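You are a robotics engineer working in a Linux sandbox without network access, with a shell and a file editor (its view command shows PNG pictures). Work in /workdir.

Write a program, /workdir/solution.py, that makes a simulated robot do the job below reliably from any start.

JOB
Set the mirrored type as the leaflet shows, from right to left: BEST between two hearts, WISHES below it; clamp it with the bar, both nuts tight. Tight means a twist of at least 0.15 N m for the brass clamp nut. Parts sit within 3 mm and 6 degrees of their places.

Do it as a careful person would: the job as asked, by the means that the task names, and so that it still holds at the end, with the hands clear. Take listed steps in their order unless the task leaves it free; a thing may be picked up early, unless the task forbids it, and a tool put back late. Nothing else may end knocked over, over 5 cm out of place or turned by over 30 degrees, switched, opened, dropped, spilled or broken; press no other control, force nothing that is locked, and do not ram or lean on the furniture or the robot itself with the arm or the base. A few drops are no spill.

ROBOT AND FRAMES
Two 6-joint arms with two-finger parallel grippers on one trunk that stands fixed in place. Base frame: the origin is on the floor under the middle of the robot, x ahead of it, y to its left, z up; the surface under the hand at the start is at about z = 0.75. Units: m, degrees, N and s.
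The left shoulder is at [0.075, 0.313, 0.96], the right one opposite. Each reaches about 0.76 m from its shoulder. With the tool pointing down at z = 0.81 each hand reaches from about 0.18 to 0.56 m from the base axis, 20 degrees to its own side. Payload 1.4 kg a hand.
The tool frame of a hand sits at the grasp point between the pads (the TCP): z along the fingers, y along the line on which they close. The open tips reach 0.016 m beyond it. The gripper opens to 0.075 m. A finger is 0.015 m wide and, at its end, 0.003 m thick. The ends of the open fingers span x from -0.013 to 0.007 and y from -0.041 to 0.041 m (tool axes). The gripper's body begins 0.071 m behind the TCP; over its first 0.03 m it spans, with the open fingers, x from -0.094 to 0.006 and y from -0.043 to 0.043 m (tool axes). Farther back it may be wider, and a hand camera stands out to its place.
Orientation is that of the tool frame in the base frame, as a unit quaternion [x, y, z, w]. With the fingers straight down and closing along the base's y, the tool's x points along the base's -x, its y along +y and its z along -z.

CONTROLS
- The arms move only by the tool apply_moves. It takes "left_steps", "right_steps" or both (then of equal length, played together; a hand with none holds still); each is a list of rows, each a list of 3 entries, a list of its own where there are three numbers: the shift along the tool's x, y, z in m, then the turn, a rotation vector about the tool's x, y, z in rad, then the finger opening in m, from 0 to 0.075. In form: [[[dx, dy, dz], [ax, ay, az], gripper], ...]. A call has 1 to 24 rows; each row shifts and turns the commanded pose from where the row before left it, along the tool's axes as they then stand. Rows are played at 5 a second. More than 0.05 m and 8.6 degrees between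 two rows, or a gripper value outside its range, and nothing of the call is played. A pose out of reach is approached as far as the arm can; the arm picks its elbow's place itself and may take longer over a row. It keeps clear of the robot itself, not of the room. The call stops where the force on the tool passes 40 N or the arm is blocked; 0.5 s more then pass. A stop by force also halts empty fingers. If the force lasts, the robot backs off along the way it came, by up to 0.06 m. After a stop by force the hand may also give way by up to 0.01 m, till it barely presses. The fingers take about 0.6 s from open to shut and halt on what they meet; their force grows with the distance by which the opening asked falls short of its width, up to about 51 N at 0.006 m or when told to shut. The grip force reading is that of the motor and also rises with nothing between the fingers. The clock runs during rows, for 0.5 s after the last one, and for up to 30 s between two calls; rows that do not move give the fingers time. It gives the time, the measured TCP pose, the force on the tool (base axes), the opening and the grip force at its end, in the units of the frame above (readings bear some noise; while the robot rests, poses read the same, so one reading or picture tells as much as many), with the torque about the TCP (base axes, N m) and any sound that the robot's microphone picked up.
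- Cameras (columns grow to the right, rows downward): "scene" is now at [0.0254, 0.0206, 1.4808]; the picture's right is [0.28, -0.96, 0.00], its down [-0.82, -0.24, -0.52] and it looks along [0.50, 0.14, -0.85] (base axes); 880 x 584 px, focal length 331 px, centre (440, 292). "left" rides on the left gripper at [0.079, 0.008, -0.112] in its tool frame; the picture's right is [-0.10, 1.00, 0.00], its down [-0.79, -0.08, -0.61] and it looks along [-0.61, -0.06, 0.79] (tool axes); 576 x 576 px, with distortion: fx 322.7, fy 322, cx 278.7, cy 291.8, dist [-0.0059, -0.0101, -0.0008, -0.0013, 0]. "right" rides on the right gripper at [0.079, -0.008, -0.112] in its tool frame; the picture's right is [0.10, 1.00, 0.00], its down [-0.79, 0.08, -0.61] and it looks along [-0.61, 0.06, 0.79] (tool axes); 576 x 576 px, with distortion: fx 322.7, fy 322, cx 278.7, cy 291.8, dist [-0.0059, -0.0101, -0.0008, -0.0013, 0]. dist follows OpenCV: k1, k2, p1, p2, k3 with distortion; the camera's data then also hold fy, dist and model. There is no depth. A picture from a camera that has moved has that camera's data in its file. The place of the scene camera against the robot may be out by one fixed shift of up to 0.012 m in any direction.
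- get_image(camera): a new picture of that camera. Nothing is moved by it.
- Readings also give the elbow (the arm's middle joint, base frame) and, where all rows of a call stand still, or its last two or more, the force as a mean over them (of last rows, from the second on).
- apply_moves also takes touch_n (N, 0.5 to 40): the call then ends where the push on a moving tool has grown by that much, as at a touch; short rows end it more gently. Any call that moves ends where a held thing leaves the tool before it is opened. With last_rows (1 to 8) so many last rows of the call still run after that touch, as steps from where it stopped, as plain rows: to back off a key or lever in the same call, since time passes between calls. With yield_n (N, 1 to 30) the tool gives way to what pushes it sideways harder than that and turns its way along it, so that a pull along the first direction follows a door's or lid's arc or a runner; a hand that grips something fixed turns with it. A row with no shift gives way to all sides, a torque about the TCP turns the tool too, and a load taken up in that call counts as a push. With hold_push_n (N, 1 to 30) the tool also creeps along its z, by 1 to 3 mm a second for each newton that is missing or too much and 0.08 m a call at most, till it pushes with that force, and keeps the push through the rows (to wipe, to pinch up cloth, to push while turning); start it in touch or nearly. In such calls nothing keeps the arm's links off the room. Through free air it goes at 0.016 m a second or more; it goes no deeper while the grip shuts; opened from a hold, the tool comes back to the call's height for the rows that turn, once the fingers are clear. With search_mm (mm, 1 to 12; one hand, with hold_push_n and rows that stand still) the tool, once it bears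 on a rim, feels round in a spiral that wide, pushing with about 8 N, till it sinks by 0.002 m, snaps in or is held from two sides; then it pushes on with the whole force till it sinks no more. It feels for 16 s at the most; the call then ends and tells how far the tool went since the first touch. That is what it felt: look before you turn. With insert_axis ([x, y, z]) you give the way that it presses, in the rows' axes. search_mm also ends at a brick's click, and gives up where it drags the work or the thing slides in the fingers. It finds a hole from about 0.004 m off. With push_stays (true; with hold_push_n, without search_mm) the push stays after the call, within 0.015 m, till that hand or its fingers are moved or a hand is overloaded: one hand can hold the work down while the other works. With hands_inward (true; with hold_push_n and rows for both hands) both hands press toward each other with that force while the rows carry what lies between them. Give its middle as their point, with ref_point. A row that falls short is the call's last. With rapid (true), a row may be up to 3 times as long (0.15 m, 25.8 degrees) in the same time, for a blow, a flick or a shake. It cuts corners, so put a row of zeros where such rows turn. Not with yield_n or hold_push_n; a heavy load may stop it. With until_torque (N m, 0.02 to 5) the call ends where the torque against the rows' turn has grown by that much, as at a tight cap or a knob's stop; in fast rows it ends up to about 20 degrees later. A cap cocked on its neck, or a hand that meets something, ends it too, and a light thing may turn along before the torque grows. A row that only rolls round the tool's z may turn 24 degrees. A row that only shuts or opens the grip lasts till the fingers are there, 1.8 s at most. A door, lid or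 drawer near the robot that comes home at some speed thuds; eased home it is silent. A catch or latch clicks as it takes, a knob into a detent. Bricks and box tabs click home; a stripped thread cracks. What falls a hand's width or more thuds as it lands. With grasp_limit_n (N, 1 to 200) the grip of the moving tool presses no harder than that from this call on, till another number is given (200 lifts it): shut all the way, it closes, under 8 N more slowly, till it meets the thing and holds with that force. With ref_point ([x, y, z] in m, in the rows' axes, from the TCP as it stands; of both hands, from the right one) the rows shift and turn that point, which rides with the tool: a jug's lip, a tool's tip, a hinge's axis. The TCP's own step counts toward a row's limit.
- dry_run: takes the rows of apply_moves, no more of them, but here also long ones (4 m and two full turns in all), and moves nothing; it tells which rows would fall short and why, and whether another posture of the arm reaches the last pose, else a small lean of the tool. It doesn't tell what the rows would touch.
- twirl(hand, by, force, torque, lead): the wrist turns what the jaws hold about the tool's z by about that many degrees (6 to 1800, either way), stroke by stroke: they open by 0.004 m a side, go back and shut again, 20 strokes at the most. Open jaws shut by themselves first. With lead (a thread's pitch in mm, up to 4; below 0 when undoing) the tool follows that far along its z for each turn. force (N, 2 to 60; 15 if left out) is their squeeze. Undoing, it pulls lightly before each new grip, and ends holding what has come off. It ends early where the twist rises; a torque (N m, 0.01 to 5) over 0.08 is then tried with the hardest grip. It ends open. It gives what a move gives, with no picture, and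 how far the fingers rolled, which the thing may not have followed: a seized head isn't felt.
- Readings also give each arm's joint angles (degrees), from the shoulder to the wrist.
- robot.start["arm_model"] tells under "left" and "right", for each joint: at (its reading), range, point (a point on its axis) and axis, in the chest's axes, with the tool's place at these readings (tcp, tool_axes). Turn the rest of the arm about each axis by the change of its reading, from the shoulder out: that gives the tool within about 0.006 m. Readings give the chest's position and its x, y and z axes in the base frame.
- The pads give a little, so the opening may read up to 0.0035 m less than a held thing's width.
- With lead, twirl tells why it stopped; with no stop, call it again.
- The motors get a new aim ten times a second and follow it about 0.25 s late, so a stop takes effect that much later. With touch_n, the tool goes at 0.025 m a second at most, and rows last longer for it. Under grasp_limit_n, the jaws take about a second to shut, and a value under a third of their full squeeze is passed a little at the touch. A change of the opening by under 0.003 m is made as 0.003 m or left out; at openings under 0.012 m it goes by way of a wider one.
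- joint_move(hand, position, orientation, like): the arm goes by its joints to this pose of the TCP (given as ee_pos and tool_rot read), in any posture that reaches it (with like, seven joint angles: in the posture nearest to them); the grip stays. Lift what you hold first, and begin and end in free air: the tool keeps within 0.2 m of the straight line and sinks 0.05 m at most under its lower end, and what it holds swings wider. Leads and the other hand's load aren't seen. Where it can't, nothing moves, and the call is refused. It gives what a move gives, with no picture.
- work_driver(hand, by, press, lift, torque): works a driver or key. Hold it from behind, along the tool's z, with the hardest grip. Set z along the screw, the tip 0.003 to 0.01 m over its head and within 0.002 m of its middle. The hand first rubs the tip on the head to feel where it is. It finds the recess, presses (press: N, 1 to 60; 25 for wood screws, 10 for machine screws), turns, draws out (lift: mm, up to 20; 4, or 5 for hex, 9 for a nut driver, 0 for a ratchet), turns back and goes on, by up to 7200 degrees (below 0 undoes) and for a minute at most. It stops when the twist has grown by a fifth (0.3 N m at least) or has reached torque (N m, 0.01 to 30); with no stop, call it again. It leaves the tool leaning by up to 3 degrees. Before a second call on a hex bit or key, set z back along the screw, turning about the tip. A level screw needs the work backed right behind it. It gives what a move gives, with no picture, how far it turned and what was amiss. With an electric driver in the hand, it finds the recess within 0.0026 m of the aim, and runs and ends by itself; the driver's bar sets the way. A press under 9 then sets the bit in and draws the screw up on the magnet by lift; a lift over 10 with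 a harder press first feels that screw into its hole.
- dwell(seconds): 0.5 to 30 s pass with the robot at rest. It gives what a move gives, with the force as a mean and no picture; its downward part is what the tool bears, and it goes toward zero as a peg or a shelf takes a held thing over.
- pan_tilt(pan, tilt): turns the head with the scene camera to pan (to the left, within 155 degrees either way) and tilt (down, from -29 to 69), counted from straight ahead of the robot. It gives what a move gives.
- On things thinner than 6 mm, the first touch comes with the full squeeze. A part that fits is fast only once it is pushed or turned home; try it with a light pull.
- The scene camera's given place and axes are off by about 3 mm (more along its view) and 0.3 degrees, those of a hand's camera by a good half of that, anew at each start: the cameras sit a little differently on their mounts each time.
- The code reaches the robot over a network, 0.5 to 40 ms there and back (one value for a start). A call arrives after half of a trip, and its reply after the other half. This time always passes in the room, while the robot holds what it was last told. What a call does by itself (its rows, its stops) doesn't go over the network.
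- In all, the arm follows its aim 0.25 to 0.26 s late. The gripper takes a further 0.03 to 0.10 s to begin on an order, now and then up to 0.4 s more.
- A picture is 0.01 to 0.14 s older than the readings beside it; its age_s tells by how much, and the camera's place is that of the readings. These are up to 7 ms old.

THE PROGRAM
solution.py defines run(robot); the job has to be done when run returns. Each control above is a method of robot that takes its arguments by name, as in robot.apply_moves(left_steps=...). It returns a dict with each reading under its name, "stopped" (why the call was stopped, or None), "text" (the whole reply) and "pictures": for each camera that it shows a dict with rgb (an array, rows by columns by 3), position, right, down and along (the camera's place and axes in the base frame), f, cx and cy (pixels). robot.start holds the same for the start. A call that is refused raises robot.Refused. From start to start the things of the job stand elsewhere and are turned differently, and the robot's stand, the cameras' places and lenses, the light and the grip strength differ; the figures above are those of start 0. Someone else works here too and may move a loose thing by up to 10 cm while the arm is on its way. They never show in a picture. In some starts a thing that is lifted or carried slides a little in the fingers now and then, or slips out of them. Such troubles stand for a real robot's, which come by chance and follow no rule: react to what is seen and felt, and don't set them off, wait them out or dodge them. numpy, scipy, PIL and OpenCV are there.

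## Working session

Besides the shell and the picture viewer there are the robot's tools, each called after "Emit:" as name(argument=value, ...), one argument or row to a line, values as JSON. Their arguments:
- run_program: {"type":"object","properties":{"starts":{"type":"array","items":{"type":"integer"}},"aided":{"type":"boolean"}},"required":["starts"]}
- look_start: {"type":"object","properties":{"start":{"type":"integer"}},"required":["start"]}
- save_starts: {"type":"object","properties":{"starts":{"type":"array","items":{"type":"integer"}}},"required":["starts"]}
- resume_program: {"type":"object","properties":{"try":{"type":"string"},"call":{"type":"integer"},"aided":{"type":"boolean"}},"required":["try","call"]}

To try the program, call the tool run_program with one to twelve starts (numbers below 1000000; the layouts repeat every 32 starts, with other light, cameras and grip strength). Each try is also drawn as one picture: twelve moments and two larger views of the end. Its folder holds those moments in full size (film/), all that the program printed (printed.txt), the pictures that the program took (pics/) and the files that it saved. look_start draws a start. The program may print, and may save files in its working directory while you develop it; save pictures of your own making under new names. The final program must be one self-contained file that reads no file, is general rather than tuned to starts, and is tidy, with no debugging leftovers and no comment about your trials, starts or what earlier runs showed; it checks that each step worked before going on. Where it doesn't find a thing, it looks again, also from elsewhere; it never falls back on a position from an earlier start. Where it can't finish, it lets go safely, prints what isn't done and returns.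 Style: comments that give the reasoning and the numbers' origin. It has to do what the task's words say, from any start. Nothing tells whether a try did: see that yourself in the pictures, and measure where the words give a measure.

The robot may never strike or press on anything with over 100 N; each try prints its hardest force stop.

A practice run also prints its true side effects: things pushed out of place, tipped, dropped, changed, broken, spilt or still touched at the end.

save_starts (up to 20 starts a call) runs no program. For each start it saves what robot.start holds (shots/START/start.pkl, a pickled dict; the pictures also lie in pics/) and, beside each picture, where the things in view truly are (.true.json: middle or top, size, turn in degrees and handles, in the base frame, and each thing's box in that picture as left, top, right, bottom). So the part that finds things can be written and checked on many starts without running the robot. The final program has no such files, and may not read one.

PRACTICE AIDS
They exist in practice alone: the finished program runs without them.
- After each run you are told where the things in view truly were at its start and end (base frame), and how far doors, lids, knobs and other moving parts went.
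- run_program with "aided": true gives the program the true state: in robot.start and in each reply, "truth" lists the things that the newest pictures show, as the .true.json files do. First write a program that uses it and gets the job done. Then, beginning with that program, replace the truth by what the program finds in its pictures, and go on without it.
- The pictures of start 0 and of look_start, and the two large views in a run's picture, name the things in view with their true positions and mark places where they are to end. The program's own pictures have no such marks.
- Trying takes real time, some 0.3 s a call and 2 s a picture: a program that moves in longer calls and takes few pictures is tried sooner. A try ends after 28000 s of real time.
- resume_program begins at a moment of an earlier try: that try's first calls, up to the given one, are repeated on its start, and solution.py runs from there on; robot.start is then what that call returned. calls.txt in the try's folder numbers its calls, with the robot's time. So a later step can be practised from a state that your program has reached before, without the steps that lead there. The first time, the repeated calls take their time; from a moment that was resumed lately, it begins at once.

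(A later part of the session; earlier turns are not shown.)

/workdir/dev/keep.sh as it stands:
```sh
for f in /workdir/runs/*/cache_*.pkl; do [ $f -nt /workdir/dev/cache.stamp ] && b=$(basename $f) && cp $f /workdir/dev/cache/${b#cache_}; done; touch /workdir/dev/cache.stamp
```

```bash
cd /workdir && sh dev/keep.sh; for s in 0 3 18 19; do echo == $s; grep -E "^(----|no opt|land|press|left|right|held)" runs/012_start$s/dev.txt | sed 's/  */ /g; s/ lag.*\] \[\]//; s/ lag .*\] \[\[/ T [[/' | awk '/^land/{printf "%s | ",$0;next}1'; done
```

```text
== 0
left 8 [-0.12 0.07 0.42 4.26 0.07 -2.83] [10.14 2.96 -1.36] [ 0.34 -0.3 -0.09] [0.48 0.69 0.15]
right 8 [-0.29 0.67 0.46 -2.11 0.71 1.93] [-17.39 7.04 3.13] [-0.51 -0.77 -0.22] [0.17 0.12 1.72]
---- letter s type block right 20
held [ 1.98 -0.39 -2.58] [ 0.36 -0.03 -0.01] 0.875
land [-5.4 -4.5 -1.4] rot [6.2 5. 0.5] 0.71 | press [ 0.9 -4.3 -0.3] rot [ 1. 0.5 -0.4] 0.74 T [[1.0, 4.0, 15.0]]
land [-3.6 -1.9 -4. ] rot [6.6 5. 0. ] 0.75 | press [ 1.7 -3.1 -2.1] rot [ 0.8 0.4 -0.6] 0.77 T [[2.0, 8.0, 15.0]]
land [-4.4 -3.7 -1.7] rot [ 6.5 4.8 -0.2] 0.81 | press [ 0.2 -3.2 -1. ] rot [ 1. 0.1 -0.8] 0.81 T [[1.0, 10.0, 15.0]]
land [-4.5 -5.6 -1.7] rot [6.7 4.8 0. ] 0.81 | press [ 3.7 -5.7 0.1] rot [ 1. 0.2 -0.2] 0.79 T [[4.0, 13.0, 15.0]]
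land [-5.4 -5. -1.9] rot [6.4 4.7 0.2] 0.74 | press [15.5 -4.8 -0.6] rot [ 1. -0.4 -0.4] 0.75 T [[15.0, 11.0, 15.0]]
land [-5.8 -5.2 -2. ] rot [6.2 4.8 0.1] 0.77 | press [ 6.1 -6.1 0.1] rot [ 1. 0. -0.3] 0.73 T [[6.0, 13.0, 15.0]]
---- letter e type block left -15
held [-1.3 -0.92 1.72] [0.37 0.1 0.1 ] 1.0
land [-1.9 -2.7 1.1] rot [6.4 4.5 0.2] 0.87 | press [ 0.4 -3.3 -2.5] rot [ 0.9 -0.4 0.4] 0.87 T [[-0.0, 0.0, 9.0]]
land [-3.3 -3.9 -2.3] rot [6.6 5.2 0.5] 0.87 | press [ 0.5 0.7 -5.5] rot [ 0.6 -0.4 0.6] 0.92 T [[-0.0, -0.0, 9.0]]
land [-1.7 -3.3 0.9] rot [6.4 4.3 0.3] 0.87 | press [ 0.5 -2.8 -2.7] rot [ 0.9 -0.3 0.3] 0.86 T [[1.0, 0.0, 9.0]]
land [-2.9 -3.8 -1.9] rot [6.5 5.2 0.1] 0.84 | press [ 0.4 0.4 -5.1] rot [ 0.2 -0.5 0.5] 0.88 T [[-0.0, -0.0, 9.0]]
land [-3.4 -4. 0.8] rot [6.5 4.7 0.3] 0.86 | press [ 0.4 -2.1 -2.5] rot [ 0.4 -1.2 0.4] 0.88 T [[1.0, 0.0, 9.0]]
land [-3.2 -3.8 -1.9] rot [6.6 4.5 0.5] 0.87 | press [ 0.3 0.3 -5.5] rot [ 0.2 -0.4 0.5] 0.94 T [[1.0, -0.0, 9.0]]
== 3
left 8 [ 0.1 0.06 0.72 -3.14 -0.24 0.41] [-8.94 3.08 3.54] [ 0.43 -0.75 0.08] [-1.79 0.08 -1.78]
right 8 [-0.06 0.27 0.24 -2.26 0.66 3.86] [-5.44 2.9 3.09] [-0.37 -0.24 -0.04] [0.78 0.59 0.25]
---- letter s type block right 35
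held [ 0.79 0.68 -0.5 ] [ 0.16 -0.14 0.05] 1.0
land [-4.9 -7. -4.6] rot [ 6.9 5.5 -0.4] 0.53 | press [ 0.9 -2.2 -6.3] rot [ 1.4 0.8 -0.3] 0.61 T [[-0.0, 1.0, 9.0]]
land [-4.3 -7.9 -1.4] rot [6.8 4.8 0.7] 0.66 | press [19. -7.6 0.7] rot [ 1. -0.7 0.2] 0.46 T [[18.0, 1.0, 15.0]]
land [-4.5 -6.2 -1.3] rot [6.6 5.1 0.3] 0.72 | press [ 7.9 -8.2 0.2] rot [ 1.6 -0.2 -0.2] 0.76 T [[7.0, 8.0, 15.0]]
land [-5. -7.4 -2. ] rot [6.8 4.8 0.6] 0.73 | press [ 1.8 -6.6 -0.8] rot [ 1.3 1. -0.5] 0.78 T [[2.0, 5.0, 15.0]]
land [-3.9 -7.1 -2.8] rot [6.9 4.8 0.4] 0.79 | press [ 1.3 -5.5 -1.5] rot [ 1.4 1.4 -0.3] 0.76 T [[2.0, 3.0, 15.0]]
---- letter n type block left -25
held [ 0. -0. 0.] [-0. -0. 0.] 0.0
land [-6.4 -5.7 1.8] rot [6.1 4.7 0.3] 0.62 | press [-1.7 2.4 -6.3] rot [-0.7 0.7 0. ] 0.68 T [[1.0, -0.0, 9.0]]
land [-6.6 -4.4 -1.9] rot [6.9 5.3 0.4] 0.86 | press [-1.7 0.1 -5.7] rot [-1.3 0.8 0.2] 0.85 T [[1.0, 0.0, 9.0]]
land [-7.1 -5.3 -2.4] rot [6.8 5.7 0.1] 0.87 | press [-1.8 0.4 -6.7] rot [-0.9 1. -0. ] 0.87 T [[1.0, -1.0, 9.0]]
land [-3.7 -4.3 -2.2] rot [6.4 4.8 0.2] 0.85 | press [-1.7 0.4 -5.9] rot [-1.5 0.5 0.2] 0.84 T [[1.0, -1.0, 9.0]]
land [-6.4 -5.4 -2.9] rot [6.5 5.5 0.2] 0.86 | press [-1.7 0.7 -6.9] rot [-1.3 0.6 -0. ] 0.87 T [[1.0, -1.0, 9.0]]
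== 18
left 8 [ 0.01 0.35 0.33 -0.26 -0.58 -0.11] [ 3.66 -7.2 3.21] [ 0.57 -0.49 0.01] [-1.13 0.42 0.43]
right 8 [-0.01 0.4 0.18 0.03 1.79 2.26] [ 3.25 -12.14 1.78] [-0.61 -0.48 -0.01] [-0.24 0.54 0.01]
---- letter i type block right 10
held [ 1.21 0.73 -1.38] [-0.53 0.11 0.2 ] 1.0
land [-3. -7.8 -0.7] rot [6.5 5.1 0.3] 0.83 | press [ 0.8 -8.3 -0.6] rot [ 1.9 0.7 -0.3] 0.50 T [[1.0, 2.0, 15.0]]
land [-4.2 -7.6 1.7] rot [6.6 5. 0.5] 0.83 | press [ 0.5 -7.5 3.2] rot [ 2. 0.3 -0. ] 0.83 T [[1.0, 4.0, 15.0]]
land [-3.3 -7.2 1.9] rot [6.6 4.7 0.3] 0.84 | press [ 0.8 -5. 2.8] rot [ 1.8 0.4 -0.1] 0.89 T [[1.0, 2.0, 15.0]]
no option left
== 19
left 8 [-0.03 0.23 0.86 2.36 -1.02 1.47] [18.38 -1.8 2.81] [ 0.51 -0.43 -0.02] [ 0.63 -1.04 -1.76]
right 8 [-0.6 -0.55 0.76 -2.56 1.67 -0.16] [-9. -1.65 2.35] [-0.7 -0.11 -0.46] [-0.91 1.21 -0.65]
---- letter b type block right 35
held [ 0.82 -0.42 -0.27] [-0.66 0.07 -0.16] 1.0
land [-3.4 -1.9 -2.8] rot [6.7 4.8 0.1] 0.69 | press [ 1. -1.4 -6.3] rot [ 1.8 0.6 -0.2] 0.73 T [[1.0, 0.0, 9.0]]
land [-2.8 -3.8 -2. ] rot [6.9 4.6 0. ] 0.76 | press [ 0.9 -1.3 -6.3] rot [ 1.8 0.5 -0.2] 0.78 T [[1.0, 0.0, 9.0]]
land [-3.1 -1. 0.3] rot [ 6.8 5.5 -0.2] 0.86 | press [ 1. 3.3 -3.7] rot [ 1.6 0.6 -0.1] 0.90 T [[1.0, -0.0, 9.0]]
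land [-3.7 -5.3 -0.7] rot [7.3 4.8 0.3] 0.90 | press [ 1.5 -1.4 0.9] rot [ 2.1 0.9 -0.4] 0.90 T [[2.0, 3.0, 15.0]]
land [-2.7 -2. -2.1] rot [6.9 5. 0.1] 0.78 | press [ 1.9 -2.7 -0.6] rot [ 1.9 0.6 -0.4] 0.79 T [[2.0, 2.0, 15.0]]
land [-3.4 -1.6 -1.7] rot [ 6.7 5.4 -0.2] 0.89 | press [ 0.4 0.6 -5.2] rot [1.7 1. 0.1] 0.90 T [[1.0, -0.0, 10.0]]
---- letter e type block left -35
held [-0.92 0.52 3.24] [-0.39 0.05 -0.02] 1.0
land [-5.4 -5.2 0.8] rot [6.5 5.4 0.6] 0.85 | press [ 1.1 -3.7 -3.8] rot [-0.5 0.5 0.8] 0.91 T [[1.0, 0.0, 9.0]]
land [-4.6 -5.4 -1.6] rot [6.4 4.8 0.4] 0.93 | press [ 0.7 -0.2 -5.4] rot [-0.7 0.1 0.7] 0.92 T [[1.0, -0.0, 9.0]]
land [-4.4 -5.4 1. ] rot [6.5 4.8 0.4] 0.86 | press [-2.1 -2.3 -2.1] rot [-5. -6.6 0.1] 0.50 T [[-1.0, 0.0, 11.0]]
land [-3.7 -4.5 -1.8] rot [6.3 4.5 0.4] 0.91 | press [ 0.6 0.5 -5.5] rot [-0.1 0.2 0.5] 0.92 T [[1.0, -1.0, 9.0]]
land [-4.4 -5.6 -1.7] rot [6.4 5. 0.5] 0.91 | press [ 0.7 1. -5.4] rot [-0.2 0.4 0.6] 0.93 T [[1.0, -1.0, 9.0]]
```

```bash
cd /workdir; ls -la . src dev; cat src/a_geometry.py src/b_shapes.py
```

```text
.:
total 84
drwxr-xr-x  8 agent agent  4096 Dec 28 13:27 .
drwxr-xr-x 22 root  root   4096 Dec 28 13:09 ..
drwxr-xr-x  3 agent agent  4096 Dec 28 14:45 dev
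drwxr-xr-x  2 agent agent  4096 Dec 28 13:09 pics
drwxr-xr-x 20 agent agent  4096 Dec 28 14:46 runs
drwxr-xr-x 34 agent agent  4096 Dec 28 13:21 shots
-rw-r--r--  1 agent agent 47102 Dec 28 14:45 solution.py
drwxr-xr-x  2 agent agent  4096 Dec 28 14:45 src
drwxr-xr-x  3 agent agent  4096 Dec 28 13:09 start0

dev:
total 172
drwxr-xr-x 3 agent agent 4096 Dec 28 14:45 .
drwxr-xr-x 8 agent agent 4096 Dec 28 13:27 ..
-rw-r--r-- 1 agent agent  366 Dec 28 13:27 build.py
drwxr-xr-x 2 agent agent 4096 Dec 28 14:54 cache
-rw-r--r-- 1 agent agent    0 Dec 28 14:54 cache.stamp
-rw-r--r-- 1 agent agent 1728 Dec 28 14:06 devlog.py
-rw-r--r-- 1 agent agent  175 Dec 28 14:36 keep.sh
-rw-r--r-- 1 agent agent 1149 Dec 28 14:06 lib.py
-rw-r--r-- 1 agent agent  702 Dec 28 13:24 mont.py
-rw-r--r-- 1 agent agent  511 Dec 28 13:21 survey.py
-rw-r--r-- 1 agent agent 1199 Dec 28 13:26 t1.py
-rw-r--r-- 1 agent agent  311 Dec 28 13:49 t10.py
-rw-r--r-- 1 agent agent  648 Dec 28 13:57 t11.py
-rw-r--r-- 1 agent agent 3766 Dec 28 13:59 t12.py
-rw-r--r-- 1 agent agent  409 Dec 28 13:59 t13.py
-rw-r--r-- 1 agent agent 1338 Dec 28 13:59 t14.py
-rw-r--r-- 1 agent agent  426 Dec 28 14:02 t15.py
-rw-r--r-- 1 agent agent  847 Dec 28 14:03 t16.py
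-rw-r--r-- 1 agent agent  468 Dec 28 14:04 t17.py
-rw-r--r-- 1 agent agent  855 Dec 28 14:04 t18.py
-rw-r--r-- 1 agent agent  570 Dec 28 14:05 t19.py
-rw-r--r-- 1 agent agent 1338 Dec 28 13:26 t2.py
-rw-r--r-- 1 agent agent  863 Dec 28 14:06 t20.py
-rw-r--r-- 1 agent agent  831 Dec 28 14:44 t21.py
-rw-r--r-- 1 agent agent  271 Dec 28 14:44 t22.py
-rw-r--r-- 1 agent agent 1080 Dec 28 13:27 t3.py
-rw-r--r-- 1 agent agent 1754 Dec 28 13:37 t4.py
-rw-r--r-- 1 agent agent 3046 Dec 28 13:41 t5.py
-rw-r--r-- 1 agent agent 1712 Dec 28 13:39 t6.py
-rw-r--r-- 1 agent agent 1762 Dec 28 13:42 t7.py
-rw-r--r-- 1 agent agent 1874 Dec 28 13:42 t8.py
-rw-r--r-- 1 agent agent  935 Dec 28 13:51 t9.py
-rw-r--r-- 1 agent agent 2417 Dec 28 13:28 x_collect.py
-rw-r--r-- 1 agent agent 2320 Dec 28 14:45 x_common.py
-rw-r--r-- 1 agent agent  647 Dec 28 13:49 x_grip.py
-rw-r--r-- 1 agent agent 1634 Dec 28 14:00 x_hyst.py
-rw-r--r-- 1 agent agent 5543 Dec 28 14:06 x_ins.py
-rw-r--r-- 1 agent agent 4431 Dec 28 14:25 x_ins2.py
-rw-r--r-- 1 agent agent 4136 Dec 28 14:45 x_ins3.py
-rw-r--r-- 1 agent agent 1273 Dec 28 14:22 x_osc.py
-rw-r--r-- 1 agent agent 2289 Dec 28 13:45 x_survey.py

src:
total 60
drwxr-xr-x 2 agent agent  4096 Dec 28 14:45 .
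drwxr-xr-x 8 agent agent  4096 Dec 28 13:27 ..
-rw-r--r-- 1 agent agent  5049 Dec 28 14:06 a_geometry.py
-rw-r--r-- 1 agent agent  3388 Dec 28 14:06 b_shapes.py
-rw-r--r-- 1 agent agent 11680 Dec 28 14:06 c_vision.py
-rw-r--r-- 1 agent agent  2133 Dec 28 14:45 d_chase.py
-rw-r--r-- 1 agent agent  1223 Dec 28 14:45 e_parts.py
-rw-r--r-- 1 agent agent  2133 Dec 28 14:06 f_world.py
-rw-r--r-- 1 agent agent 10327 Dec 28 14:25 g_hand.py
-rw-r--r-- 1 agent agent  2965 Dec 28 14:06 h_setup.py
import copy
import itertools

import cv2
import numpy as np
from scipy.spatial.transform import Rotation

MM = 0.001
EX, EY, EZ = np.eye(3)
HANDS = ("left", "right")


class Failure(Exception):
    """A step didn't work."""


# ---------------------------------------------------------------- poses (4 x 4 matrices)

def pose(rot=None, pos=None):
    out = np.eye(4)
    if rot is not None:
        out[:3, :3] = rot
    if pos is not None:
        out[:3, 3] = pos
    return out


def inv(T):
    return pose(T[:3, :3].T, -T[:3, :3].T @ T[:3, 3])


def rotation(vector):
    return cv2.Rodrigues(np.asarray(vector, float))[0]


def rotvec(R):
    return Rotation.from_matrix(R).as_rotvec()


def about(axis, degrees):
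    return rotation(np.asarray(axis, float) * np.radians(degrees))


def apply(T, points):
    return np.asarray(points) @ T[:3, :3].T + T[:3, 3]


def shifted(T, by):
    return pose(T[:3, :3], T[:3, 3] + by)


def unit(v):
    return v / (np.linalg.norm(v, axis=-1, keepdims=True) + 1e-12)


def distance(a, b):
    """Between two poses' origins."""
    return float(np.linalg.norm(a[:3, 3] - b[:3, 3]))


def angle(a, b):
    """Between two poses' orientations, in degrees."""
    return float(np.degrees(np.arccos(np.clip((np.trace(a[:3, :3].T @ b[:3, :3]) - 1) / 2, -1, 1))))


def heading(v):
    return float(np.degrees(np.arctan2(v[1], v[0])))


def wrap(degrees):
    return (degrees + 180.0) % 360.0 - 180.0


def tool_down(yaw, pitch=0.0, roll=0.0):
    """Fingers down and the camera on the robot's side, then turned by yaw about the vertical.
    pitch turns about the closing line (above 0 the camera comes down), roll tips that line."""
    return about(EZ, yaw) @ about(EX, roll) @ about(EY, -pitch) @ np.diag([-1.0, 1.0, -1.0])


# ---------------------------------------------------------------- the arm
# Link lengths and ranges are those of robot.start["arm_model"]. The joints are counted so that
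# both arms share one formula: 1 and 6 about +z, 2 to 4 about +y, 5 about +x.

ARM_BASE = {"left": np.array([0.06, 0.3, 0.96]), "right": np.array([0.06, -0.3, 0.96])}
SHOULDER_OUT, UPPER_ARM, FOREARM, WRIST_LINK = 0.02, 0.264, np.array([0.245, 0.06]), 0.074
WRIST_IN_TOOL = np.array([-0.044, 0.0, -0.1663])
JOINT_LOW = np.radians([-145, -88, 2, -88, -88, -118])
JOINT_HIGH = np.radians([145, 118, 175, 88, 88, 118])
JOINT_AXES = np.array([EZ, EY, EY, EY, EX, EZ])
JOINT_ZERO = np.radians([0, 0, 90, 90, 0, 0])
LINKS = np.array([[0, 0, 0], [SHOULDER_OUT, 0, 0], [0, 0, UPPER_ARM], [FOREARM[0], 0, FOREARM[1]],
                  [0, 0, -WRIST_LINK], [0, 0, 0]])
FLANGE = pose(np.diag([-1.0, 1.0, -1.0]), [WRIST_IN_TOOL[0], 0.0, WRIST_IN_TOOL[2]])


def joint_frames(hand, q):
    T = pose(pos=ARM_BASE[hand])
    frames = []
    for link, axis, turn in zip(LINKS, JOINT_AXES, q - JOINT_ZERO):
        T = T @ pose(rotation(axis * turn), link)
        frames.append(T)
    return frames


def forward(hand, q):
    return joint_frames(hand, q)[-1] @ FLANGE


def inverse(hand, T):
    """Joint angles (elbow up) for tool poses of shape (..., 4, 4), and the room that is left in
    degrees to the nearest joint's end or to the stretched arm; below 0 is out of reach."""
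    R = T[..., :3, :3]
    wrist = T[..., :3, 3] + R @ WRIST_IN_TOOL - ARM_BASE[hand]
    q1 = np.arctan2(wrist[..., 1], wrist[..., 0])
    out = np.stack([np.cos(q1), np.sin(q1), 0 * q1], -1)
    side = np.stack([-np.sin(q1), np.cos(q1), 0 * q1], -1)
    z = R[..., 2]
    q5 = np.arcsin(np.clip((z * side).sum(-1), -1, 1))
    slope = np.arctan2(-(z * out).sum(-1), -z[..., 2])
    axis5 = out * np.cos(slope)[..., None] - EZ * np.sin(slope)[..., None]
    q6 = np.arctan2(-(R[..., 1] * axis5).sum(-1), -(R[..., 0] * axis5).sum(-1))
    r = np.hypot(wrist[..., 0], wrist[..., 1]) + WRIST_LINK * np.sin(slope) - SHOULDER_OUT
    h = wrist[..., 2] + WRIST_LINK * np.cos(slope)
    fore, span = np.hypot(*FOREARM), np.hypot(r, h)
    cosine = (span ** 2 - UPPER_ARM ** 2 - fore ** 2) / (2 * UPPER_ARM * fore)
    bend = np.arccos(np.clip(cosine, -1, 1))
    q2 = np.arctan2(r, h) - np.arctan2(fore * np.sin(bend), UPPER_ARM + fore * np.cos(bend))
    q3 = bend + np.arctan2(FOREARM[1], FOREARM[0])
    q = np.stack([q1, q2, q3, slope + np.pi - q2 - q3, q5, q6], -1)
    room = np.degrees(np.minimum(q - JOINT_LOW, JOINT_HIGH - q).min(-1))
    # A nearly stretched arm is ill-conditioned: 1 mm of spare span counts as 1 degree of room.
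    return q, np.minimum(room, (UPPER_ARM + fore - span) / MM)


def read_pose(reply, hand):
    return pose(Rotation.from_quat(reply[hand + "_tool_rot"]).as_matrix(), reply[hand + "_ee_pos"])


def between(a, b, share):
    """The pose that lies this share of the way from a to b."""
    turn = rotvec(a[:3, :3].T @ b[:3, :3])
    return pose(a[:3, :3] @ rotation(turn * share), a[:3, 3] + share * (b[:3, 3] - a[:3, 3]))


def row(a, b, gap):
    """The row of apply_moves that leads from pose a to pose b."""
    step = inv(a) @ b
    return [step[:3, 3].tolist(), rotvec(step[:3, :3]).tolist(), float(gap)]
# ---------------------------------------------------------------- solid shapes
# A box is a pose and three half sizes.

def box(low, high, unit_length=MM):
    low, high = np.array(low) * unit_length, np.array(high) * unit_length
    return pose(pos=(low + high) / 2), np.abs(high - low) / 2


def placed(T, boxes):
    return [(T @ frame, half) for frame, half in boxes]


SIGNS = np.array(list(itertools.product((-1, 1), repeat=3)))


def corners(boxes):
    return np.concatenate([apply(frame, SIGNS * half) for frame, half in boxes])


def gaps(points, boxes, limit=0.03):
    """Each point's distance from the nearest box, below 0 inside one, and no more than limit."""
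    flat = points.reshape(-1, 3)
    out = np.full(len(flat), limit)
    x, y, z = np.ascontiguousarray(flat.T)
    for frame, half in boxes:
        middle, span = frame[:3, 3], np.abs(frame[:3, :3]) @ half + limit
        near = np.flatnonzero((np.abs(y - middle[1]) < span[1]) & (z < middle[2] + span[2]))
        near = near[np.abs(x[near] - middle[0]) < span[0]]
        if len(near):
            beyond = np.abs((flat[near] - middle) @ frame[:3, :3]) - half
            gap = np.linalg.norm(np.maximum(beyond, 0), axis=1) + np.minimum(beyond.max(1), 0)
            out[near] = np.minimum(out[near], gap)
    return out.reshape(points.shape[:-1])


def in_sight(points, eye, boxes):
    """Which points the eye sees past the boxes; points on a box's surface count as outside it."""
    seen = np.ones(len(points), bool)
    for frame, half in boxes:
        start, way = apply(inv(frame), points), (eye - points) @ frame[:3, :3] + 1e-9
        a, b = (0.1 * MM - half - start) / way, (half - 0.1 * MM - start) / way
        enter, leave = np.minimum(a, b).max(1), np.maximum(a, b).min(1)
        seen &= (enter > leave) | (leave < 0) | (enter > 1)
    return seen


# A finger as the other hand's camera shows it, in mm and tool axes: at each z, how far it reaches
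# back along x and how thick it is. Its front edge is straight, at x = 7.
FINGER = np.array([[-62, -90, 25], [-50, -90, 24], [-36, -70, 18], [-22, -45, 12], [-12, -34, 7], [0, -21, 5], [17, -4, 2.5]])
FINGER_FRONT = 7


def finger_points(gap, side, levels):
    points = []
    for z in levels:
        back, thick = (np.interp(z, FINGER[:, 0], FINGER[:, k]) for k in (1, 2))
        for x in np.linspace(back, FINGER_FRONT, int((FINGER_FRONT - back) / (7 if z > -20 else 14)) + 2):
            points += [[x * MM, side * (gap / 2 + y * MM), z * MM] for y in (0, thick)]
    return np.array(points)


def gripper_points(gap):
    """Points on the outside of the hand, and for each the distance that it should keep."""
    fingers = np.concatenate([finger_points(gap, side, (17, 11, 4, -4, -12, -22, -36, -50)) for side in (-1, 1)])
    body = [(x, y, z) for x in np.linspace(-94, 7, 5) for y in (-45, -15, 15, 45) for z in (-55, -85)]
    wrist = [(-44 + 36 * np.cos(a), 36 * np.sin(a), z) for a in np.arange(8) * np.pi / 4 for z in (-130, -195)]
    camera = [(x, y, z) for x, z in ((92, -105), (74, -108), (104, -128), (45, -112)) for y in (-20, 0, 20)]
    points = np.concatenate([fingers, np.array(body + wrist + camera) * MM])
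    # The tips are steered by sight; farther up, an error of 2 degrees in the hand's lean adds to that.
    return points, np.minimum(1.5 * MM + 0.035 * np.linalg.norm(points - [0, 0, 0.017], axis=1), 6 * MM)
```

```bash
cd /workdir; cat src/c_vision.py src/d_chase.py src/e_parts.py
```

```text
# ---------------------------------------------------------------- pictures and edge fitting

MIX = np.array([[0.4, 1, 1], [0.45, 0, -1], [0.15, -1, 0]], np.float32)   # RGB to light, warm, reddish


class View:
    """One picture with its camera's pose; pixel (0, 0) is the middle of the top left pixel."""

    def __init__(self, picture, camera=None):
        self.rgb = np.asarray(picture["rgb"])
        self.focal = np.array([picture["f"], picture.get("fy", picture["f"])], float)
        self.centre = np.array([picture["cx"], picture["cy"]], float) - 0.5
        self.dist = np.asarray(picture.get("dist", np.zeros(5)), float)
        u, _, vt = np.linalg.svd(np.stack([picture["right"], picture["down"], picture["along"]], 1))
        self.given = pose(u @ vt, picture["position"])
        self.camera = self.given if camera is None else camera
        self.free = np.ones(self.rgb.shape[:2], np.uint8)
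        # Logarithms make steps of brightness and of colour independent of exposure and colour cast.
        self.smooth = cv2.GaussianBlur(self.rgb.astype(np.float32), (0, 0), 0.6) + 12.0
        self.channels = np.log(self.smooth) @ MIX
        self.light, self.warm, self.reddish = cv2.split(self.channels)

    def pixels(self, local):
        """Of points in the camera's own frame."""
        xy = local[..., :2] / np.maximum(local[..., 2:], 0.01)
        x, y = xy[..., 0], xy[..., 1]
        k1, k2, p1, p2, _ = self.dist
        r2 = np.minimum(x * x + y * y, 2.5)
        radial = 1 + k1 * r2 + k2 * r2 * r2
        bent = np.stack([x * radial + 2 * p1 * x * y + p2 * (r2 + 2 * x * x),
                         y * radial + 2 * p2 * x * y + p1 * (r2 + 2 * y * y)], -1)
        return bent * self.focal + self.centre

    def project(self, points):
        return self.pixels(apply(inv(self.camera), points))

    def on_plane(self, px, z):
        """Where the lines of sight through these pixels meet the level plane at height z."""
        px = np.asarray(px, float)
        local = np.concatenate([(px - self.centre) / self.focal, np.ones(px.shape[:-1] + (1,))], -1)
        for _ in range(2):
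            local[..., :2] += (px - self.pixels(local)) / self.focal
        rays = local @ self.camera[:3, :3].T
        return self.camera[:3, 3] + rays * ((z - self.camera[2, 3]) / np.minimum(rays[..., 2:], -0.02))

    def sample(self, image, px):
        flat = np.asarray(px, np.float32).reshape(-1, px.shape[-2] if px.ndim > 2 else 1, 2)
        values = cv2.remap(image, flat, None, cv2.INTER_LINEAR, borderMode=cv2.BORDER_REPLICATE)
        return values.reshape(px.shape[:-1] + image.shape[2:])

    def hide(self, points, margin=3):
        """Takes what a convex thing with these corners covers, and a margin in pixels, out of use."""
        local = apply(inv(self.camera), points)
        if local[:, 2].min() > 0.02:
            hull = cv2.convexHull(np.rint(self.pixels(local)).astype(np.int32))
            cv2.fillConvexPoly(self.free, hull, 0)
            if margin:
                cv2.polylines(self.free, [hull], True, 0, 2 * margin)

    def without(self, boxes, margin=3):
        """A copy in which these boxes are out of use."""
        view = copy.copy(self)
        view.free = self.free.copy()
        for one in boxes:
            view.hide(corners([one]), margin)
        return view

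    def sees(self, px, border=4):
        """Which pixels lie in the picture and are in use."""
        h, w = self.free.shape
        x, y = np.rint(px[..., 0]).astype(int), np.rint(px[..., 1]).astype(int)
        inside = (x >= border) & (x < w - border) & (y >= border) & (y < h - border)
        return inside & (self.free[np.clip(y, 0, h - 1), np.clip(x, 0, w - 1)] > 0)


# An edge point is a row: place (3), tangent (3), kind. Seen from outside a face whose outline runs
# anticlockwise, the kind tells what lies inside the outline.
ANY, DARKER, LIGHTER, GREYER, REDDER = range(5)


def edge_points(outline, kind, step, closed=True, trim=0.0):
    outline = np.asarray(outline, float)
    out = []
    for a, b in zip(outline, np.roll(outline, -1, 0) if closed else outline[1:]):
        length = np.linalg.norm(b - a)
        count = max(1, int(round((length - 2 * trim) / step)))
        along = (trim + (np.arange(count) + 0.5) / count * (length - 2 * trim)) / length
        out.append(np.column_stack([a + along[:, None] * (b - a),
                                    np.tile(np.append((b - a) / length, kind), (count, 1))]))
    return np.concatenate(out)


def rectangle(half_x, half_y, z, x=0.0, y=0.0):
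    return np.array([[x + half_x, y + half_y, z], [x - half_x, y + half_y, z],
                     [x - half_x, y - half_y, z], [x + half_x, y - half_y, z]])


def edge_pixels(view, local_pose, edges):
    """Camera-frame points, their pixels, and the picture's normals that point into the outline."""
    local = apply(local_pose, edges[:, :3])
    px = view.pixels(local)
    tangent = unit(view.pixels(local + 0.2 * MM * edges[:, 3:6] @ local_pose[:3, :3].T) - px)
    return local, px, np.stack([tangent[:, 1], -tangent[:, 0]], 1)


def edge_strength(steps, kind):
    """How well steps of (light, warm, reddish), taken inward, fit each kind of edge."""
    light, warm, reddish = steps[..., 0], steps[..., 1], steps[..., 2]
    return np.select([kind == DARKER, kind == LIGHTER, kind == GREYER, kind == REDDER],
                     [-light, light, -0.5 * warm - 0.5 * light, reddish],
                     np.sqrt(light ** 2 + 0.7 * warm ** 2))


def find_edges(view, px, normal, kind, radius):
    """The offset along each normal of the best edge within radius pixels, and its strength."""
    offsets = np.arange(-radius - 1.0, radius + 1.01, 0.5)
    side = np.stack([-normal[:, 1], normal[:, 0]], 1)
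    line = px[:, None] + offsets[:, None] * normal[:, None]
    profile = sum(view.sample(view.smooth, line + k * side[:, None]) for k in (-1, 0, 1))
    # A ratio to the mean, as the logarithm would draw a blurred edge toward its dark side.
    profile = (profile / profile.mean(1, keepdims=True)) @ MIX
    strength = edge_strength(profile[:, 2:] - profile[:, :-2], kind[:, None])
    offsets = offsets[1:-1]
    inner = strength[:, 1:-1]
    peaks = (inner >= strength[:, :-2]) & (inner >= strength[:, 2:]) & (inner > 0)
    # Beyond about 0.04 a pixel an edge is certain; of two certain ones the nearer is meant.
    merit = peaks * inner / (np.abs(inner) + 0.04) * np.exp(-0.5 * (offsets[1:-1] / radius) ** 2)
    best, rows = merit.argmax(1) + 1, np.arange(len(px))
    before, top, after = (strength[rows, best + k] for k in (-1, 0, 1))
    fraction = np.clip(0.5 * (before - after) / np.minimum(before - 2 * top + after, -1e-6), -0.5, 0.5)
    return offsets[best] + 0.5 * fraction, np.where(merit.max(1) > 0, top, 0.0)


def fit_pose(views, edges_for, start, sigma, radii, prior=None, weak=0.012):
    """Fits a model's pose to the edges in the views, with a shrinking search radius.

    edges_for gives the model's visible edge points for a camera at a place in the model's frame.
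    sigma is how far the pose may leave the prior: metres along, radians about the model's axes.
    Returns the pose, the share of the visible points that lie on an edge, and their number."""
    T, prior = start.copy(), start if prior is None else prior
    stiffness = 1.0 / np.asarray(sigma, float) ** 2
    share, count = 0.0, 0
    for radius in radii:
        found = []
        for view in views:
            local_pose = inv(view.camera) @ T
            edges = edges_for(inv(local_pose)[:3, 3])
            local, px, normal = edge_pixels(view, local_pose, edges)
            keep = view.sees(px) & (local[:, 2] > 0.03)
            if keep.any():
                offset, strength = find_edges(view, px[keep], normal[keep], edges[keep, 6], radius)
                found.append((view, edges[keep, :3], px[keep] + offset[:, None] * normal[keep], normal[keep],
                              np.clip(strength / weak - 1.0, 0.0, 1.0)))
        count = sum(len(f[1]) for f in found)
        if count < 8:
            return T, 0.0, count
        for scale in (0.6 * radius, 0.4 * radius, 0.3 * radius):
            off = inv(prior) @ T
            normal_matrix = np.diag(stiffness)
            gradient = -stiffness * np.concatenate([off[:3, 3], cv2.Rodrigues(off[:3, :3])[0].ravel()])
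            good = 0.0
            for view, points, target, normal, trust in found:
                local_pose = inv(view.camera) @ T
                local = apply(local_pose, points)
                miss = ((target - view.pixels(local)) * normal).sum(1)
                pull = normal * view.focal / local[:, 2:]
                pull = np.column_stack([pull, -(pull * local[:, :2]).sum(1) / local[:, 2]]) @ local_pose[:3, :3]
                jacobian = np.column_stack([pull, np.cross(points, pull)])
                weight = trust / (1 + (miss / max(scale, 0.6)) ** 2) ** 2 / max(scale, 1.0) ** 2
                normal_matrix = normal_matrix + (jacobian.T * weight) @ jacobian
                gradient = gradient + (jacobian.T * weight) @ miss
                good += (trust * (np.abs(miss) < 1.0)).sum()
            step = np.linalg.solve(normal_matrix, gradient)
            T = T @ pose(rotation(step[3:]), step[:3])
            share = good / count
    return T, share, count


def loose(mm, degrees):
    """The sigma of fit_pose; each argument is one number or three."""
    return np.concatenate([np.broadcast_to(mm, 3) * MM, np.radians(np.broadcast_to(degrees, 3))])


def edge_maps(view, kinds, spread):
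    """For each kind, 16 maps of how well each pixel's neighbourhood fits an edge of that direction."""
    gx, gy = (cv2.Sobel(view.channels, cv2.CV_32F, *d, scale=0.125) for d in ((1, 0), (0, 1)))
    kernel = np.ones((2 * spread + 1,) * 2, np.uint8)
    maps = {}
    for kind in kinds:
        size = np.hypot(edge_strength(gx, np.array(kind)), edge_strength(gy, np.array(kind)))
        maps[kind] = []
        for k in range(8 if kind == ANY else 16):
            turn = k * np.pi / 8
            across = edge_strength(gx * np.float32(np.cos(turn)) + gy * np.float32(np.sin(turn)), np.array(kind))
            fit = (np.maximum(across, 0) / (size + 1e-4)) ** 4 * size ** 2 / (size ** 2 + 0.02 ** 2)
            fit = cv2.blur(cv2.dilate(fit * view.free, kernel), kernel.shape)
            maps[kind].append(np.pad(fit, PAD))
        if kind == ANY:
            maps[kind] *= 2
    return maps


PAD = 120


def shift_scores(view, maps, T, edges, reach, stride):
    """The model's fit for each shift of its picture by up to reach pixels, and those shifts."""
    local, px, normal = edge_pixels(view, inv(view.camera) @ T, edges)
    reach = reach // stride * stride
    shifts = np.arange(-reach, reach + 1, stride)
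    total = np.zeros((len(shifts),) * 2, np.float32)
    bins = np.rint(np.arctan2(normal[:, 1], normal[:, 0]) / (np.pi / 8)).astype(int) % 16
    h, w = view.free.shape
    for (x, y), k, kind in zip(np.rint(px).astype(int).tolist(), bins.tolist(), edges[:, 6].astype(int).tolist()):
        if reach - PAD <= x < w + PAD - reach and reach - PAD <= y < h + PAD - reach:
            total += maps[kind][k][y + PAD - reach:y + PAD + reach + 1:stride, x + PAD - reach:x + PAD + reach + 1:stride]
    return total / len(edges), shifts


def moved_in_picture(view, T, shift):
    """The pose, turned about the camera so that its picture shifts by so many pixels."""
    local = apply(inv(view.camera), T[:3, 3])
    wanted = local / local[2] + np.append(shift / view.focal, 0.0)
    swing = pose(rotation(np.cross(unit(local), unit(wanted))))
    return view.camera @ swing @ inv(view.camera) @ T
# ---------------------------------------------------------------- the chase
# Sizes were measured in close pictures. The chase's frame lies in the middle of its top face,
# x along the red arrow (the letters' up), y to the left.

DESK_Z, BOARD_Z, CHASE_Z, STUD_TOP_Z = 0.750, 0.759, 0.771, 0.792
CHASE_HALF = np.array([45, 125]) * MM
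POCKET_HALF = np.array([15.3, 10.35]) * MM
POCKETS = [np.array([x, (k - 2.5) * 24, 0]) * MM for x in (22, -22) for k in range(6)]
TEXT = ["heart", "B", "E", "S", "T", "heart", "W", "I", "S", "H", "E", "S"]   # as POCKETS: from the right
STUD_Y = 110 * MM
ARROW = np.array([[19.25, 94.45, 0], [27, 94.45, 0], [27, 88.5, 0], [38, 98, 0],
                  [27, 107.5, 0], [27, 101.55, 0], [19.25, 101.55, 0]]) * MM


def chase_edges(step=4 * MM, filled=()):
    """A function that gives the chase's edge points for a camera at a given place."""
    fixed = [edge_points(ARROW, REDDER, step / 2, trim=1 * MM)]
    fixed += [edge_points(rectangle(*POCKET_HALF, 0, *place[:2]), DARKER, step, trim=2 * MM)
              for k, place in enumerate(POCKETS) if k not in filled]
    rim = rectangle(*CHASE_HALF, 0)
    sides = [(a, np.cross(unit(b - a), EZ), edge_points([a, b], GREYER, step, False, 8 * MM))
             for a, b in zip(rim, np.roll(rim, -1, 0))]

    def visible(eye):
        # A side that faces the camera is as grey as the top, so its upper edge doesn't show.
        return np.concatenate(fixed + [points for a, out, points in sides if (eye - a) @ out < 0])
    return visible


def search_chase(view, guesses, reach):
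    """The three poses, each a guess shifted by up to reach pixels, that fit the picture best."""
    maps, coarse = edge_maps(view, (DARKER, GREYER, REDDER), 1), chase_edges(10 * MM)
    found = []
    for guess in guesses:
        scores, shifts = shift_scores(view, maps, guess, coarse(apply(inv(guess), view.camera[:3, 3])), reach, 2)
        down, right = np.unravel_index(scores.argmax(), scores.shape)
        found.append((scores.max(), moved_in_picture(view, guess, shifts[[right, down]])))
    return [T for _, T in sorted(found, key=lambda f: -f[0])[:3]]
# ---------------------------------------------------------------- the loose parts
# Sizes were fitted to close pictures. A block's frame lies in its middle: z toward the letter,
# x the letter's up. Its foot sticks out along x, and the bar clamps it there.

BLOCK_HEIGHT, FOOT_TOP, BODY_TOP, FOOT_HALF, BODY_HALF, WIDTH_HALF = 30, -7, 14.2, 14.9, 11, 10
BLOCK_BOXES = [box((-FOOT_HALF, -WIDTH_HALF, -15), (FOOT_HALF, WIDTH_HALF, FOOT_TOP)),
               box((-BODY_HALF, -WIDTH_HALF, -15), (BODY_HALF, WIDTH_HALF, BODY_TOP))]


def block_outline(step):
    profile = [(FOOT_HALF, -15), (FOOT_HALF, FOOT_TOP), (BODY_HALF, FOOT_TOP), (BODY_HALF, BODY_TOP)]
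    profile += [(-x, z) for x, z in reversed(profile)]
    ends = np.array([[(x, y, z) for x, z in profile] for y in (-WIDTH_HALF, WIDTH_HALF)]) * MM
    return np.concatenate([edge_points(end, ANY, step, trim=0.8 * MM) for end in ends]
                          + [edge_points(pair, ANY, step, False, 1 * MM) for pair in zip(*ends)])


BLOCK_EDGES = block_outline(1.5 * MM)
BLOCK_EDGES[:, :3] *= 0.987      # the edges are rounded, so the block looks that much smaller


def block_edges(eye):
    return BLOCK_EDGES[in_sight(BLOCK_EDGES[:, :3], eye, BLOCK_BOXES)]
```

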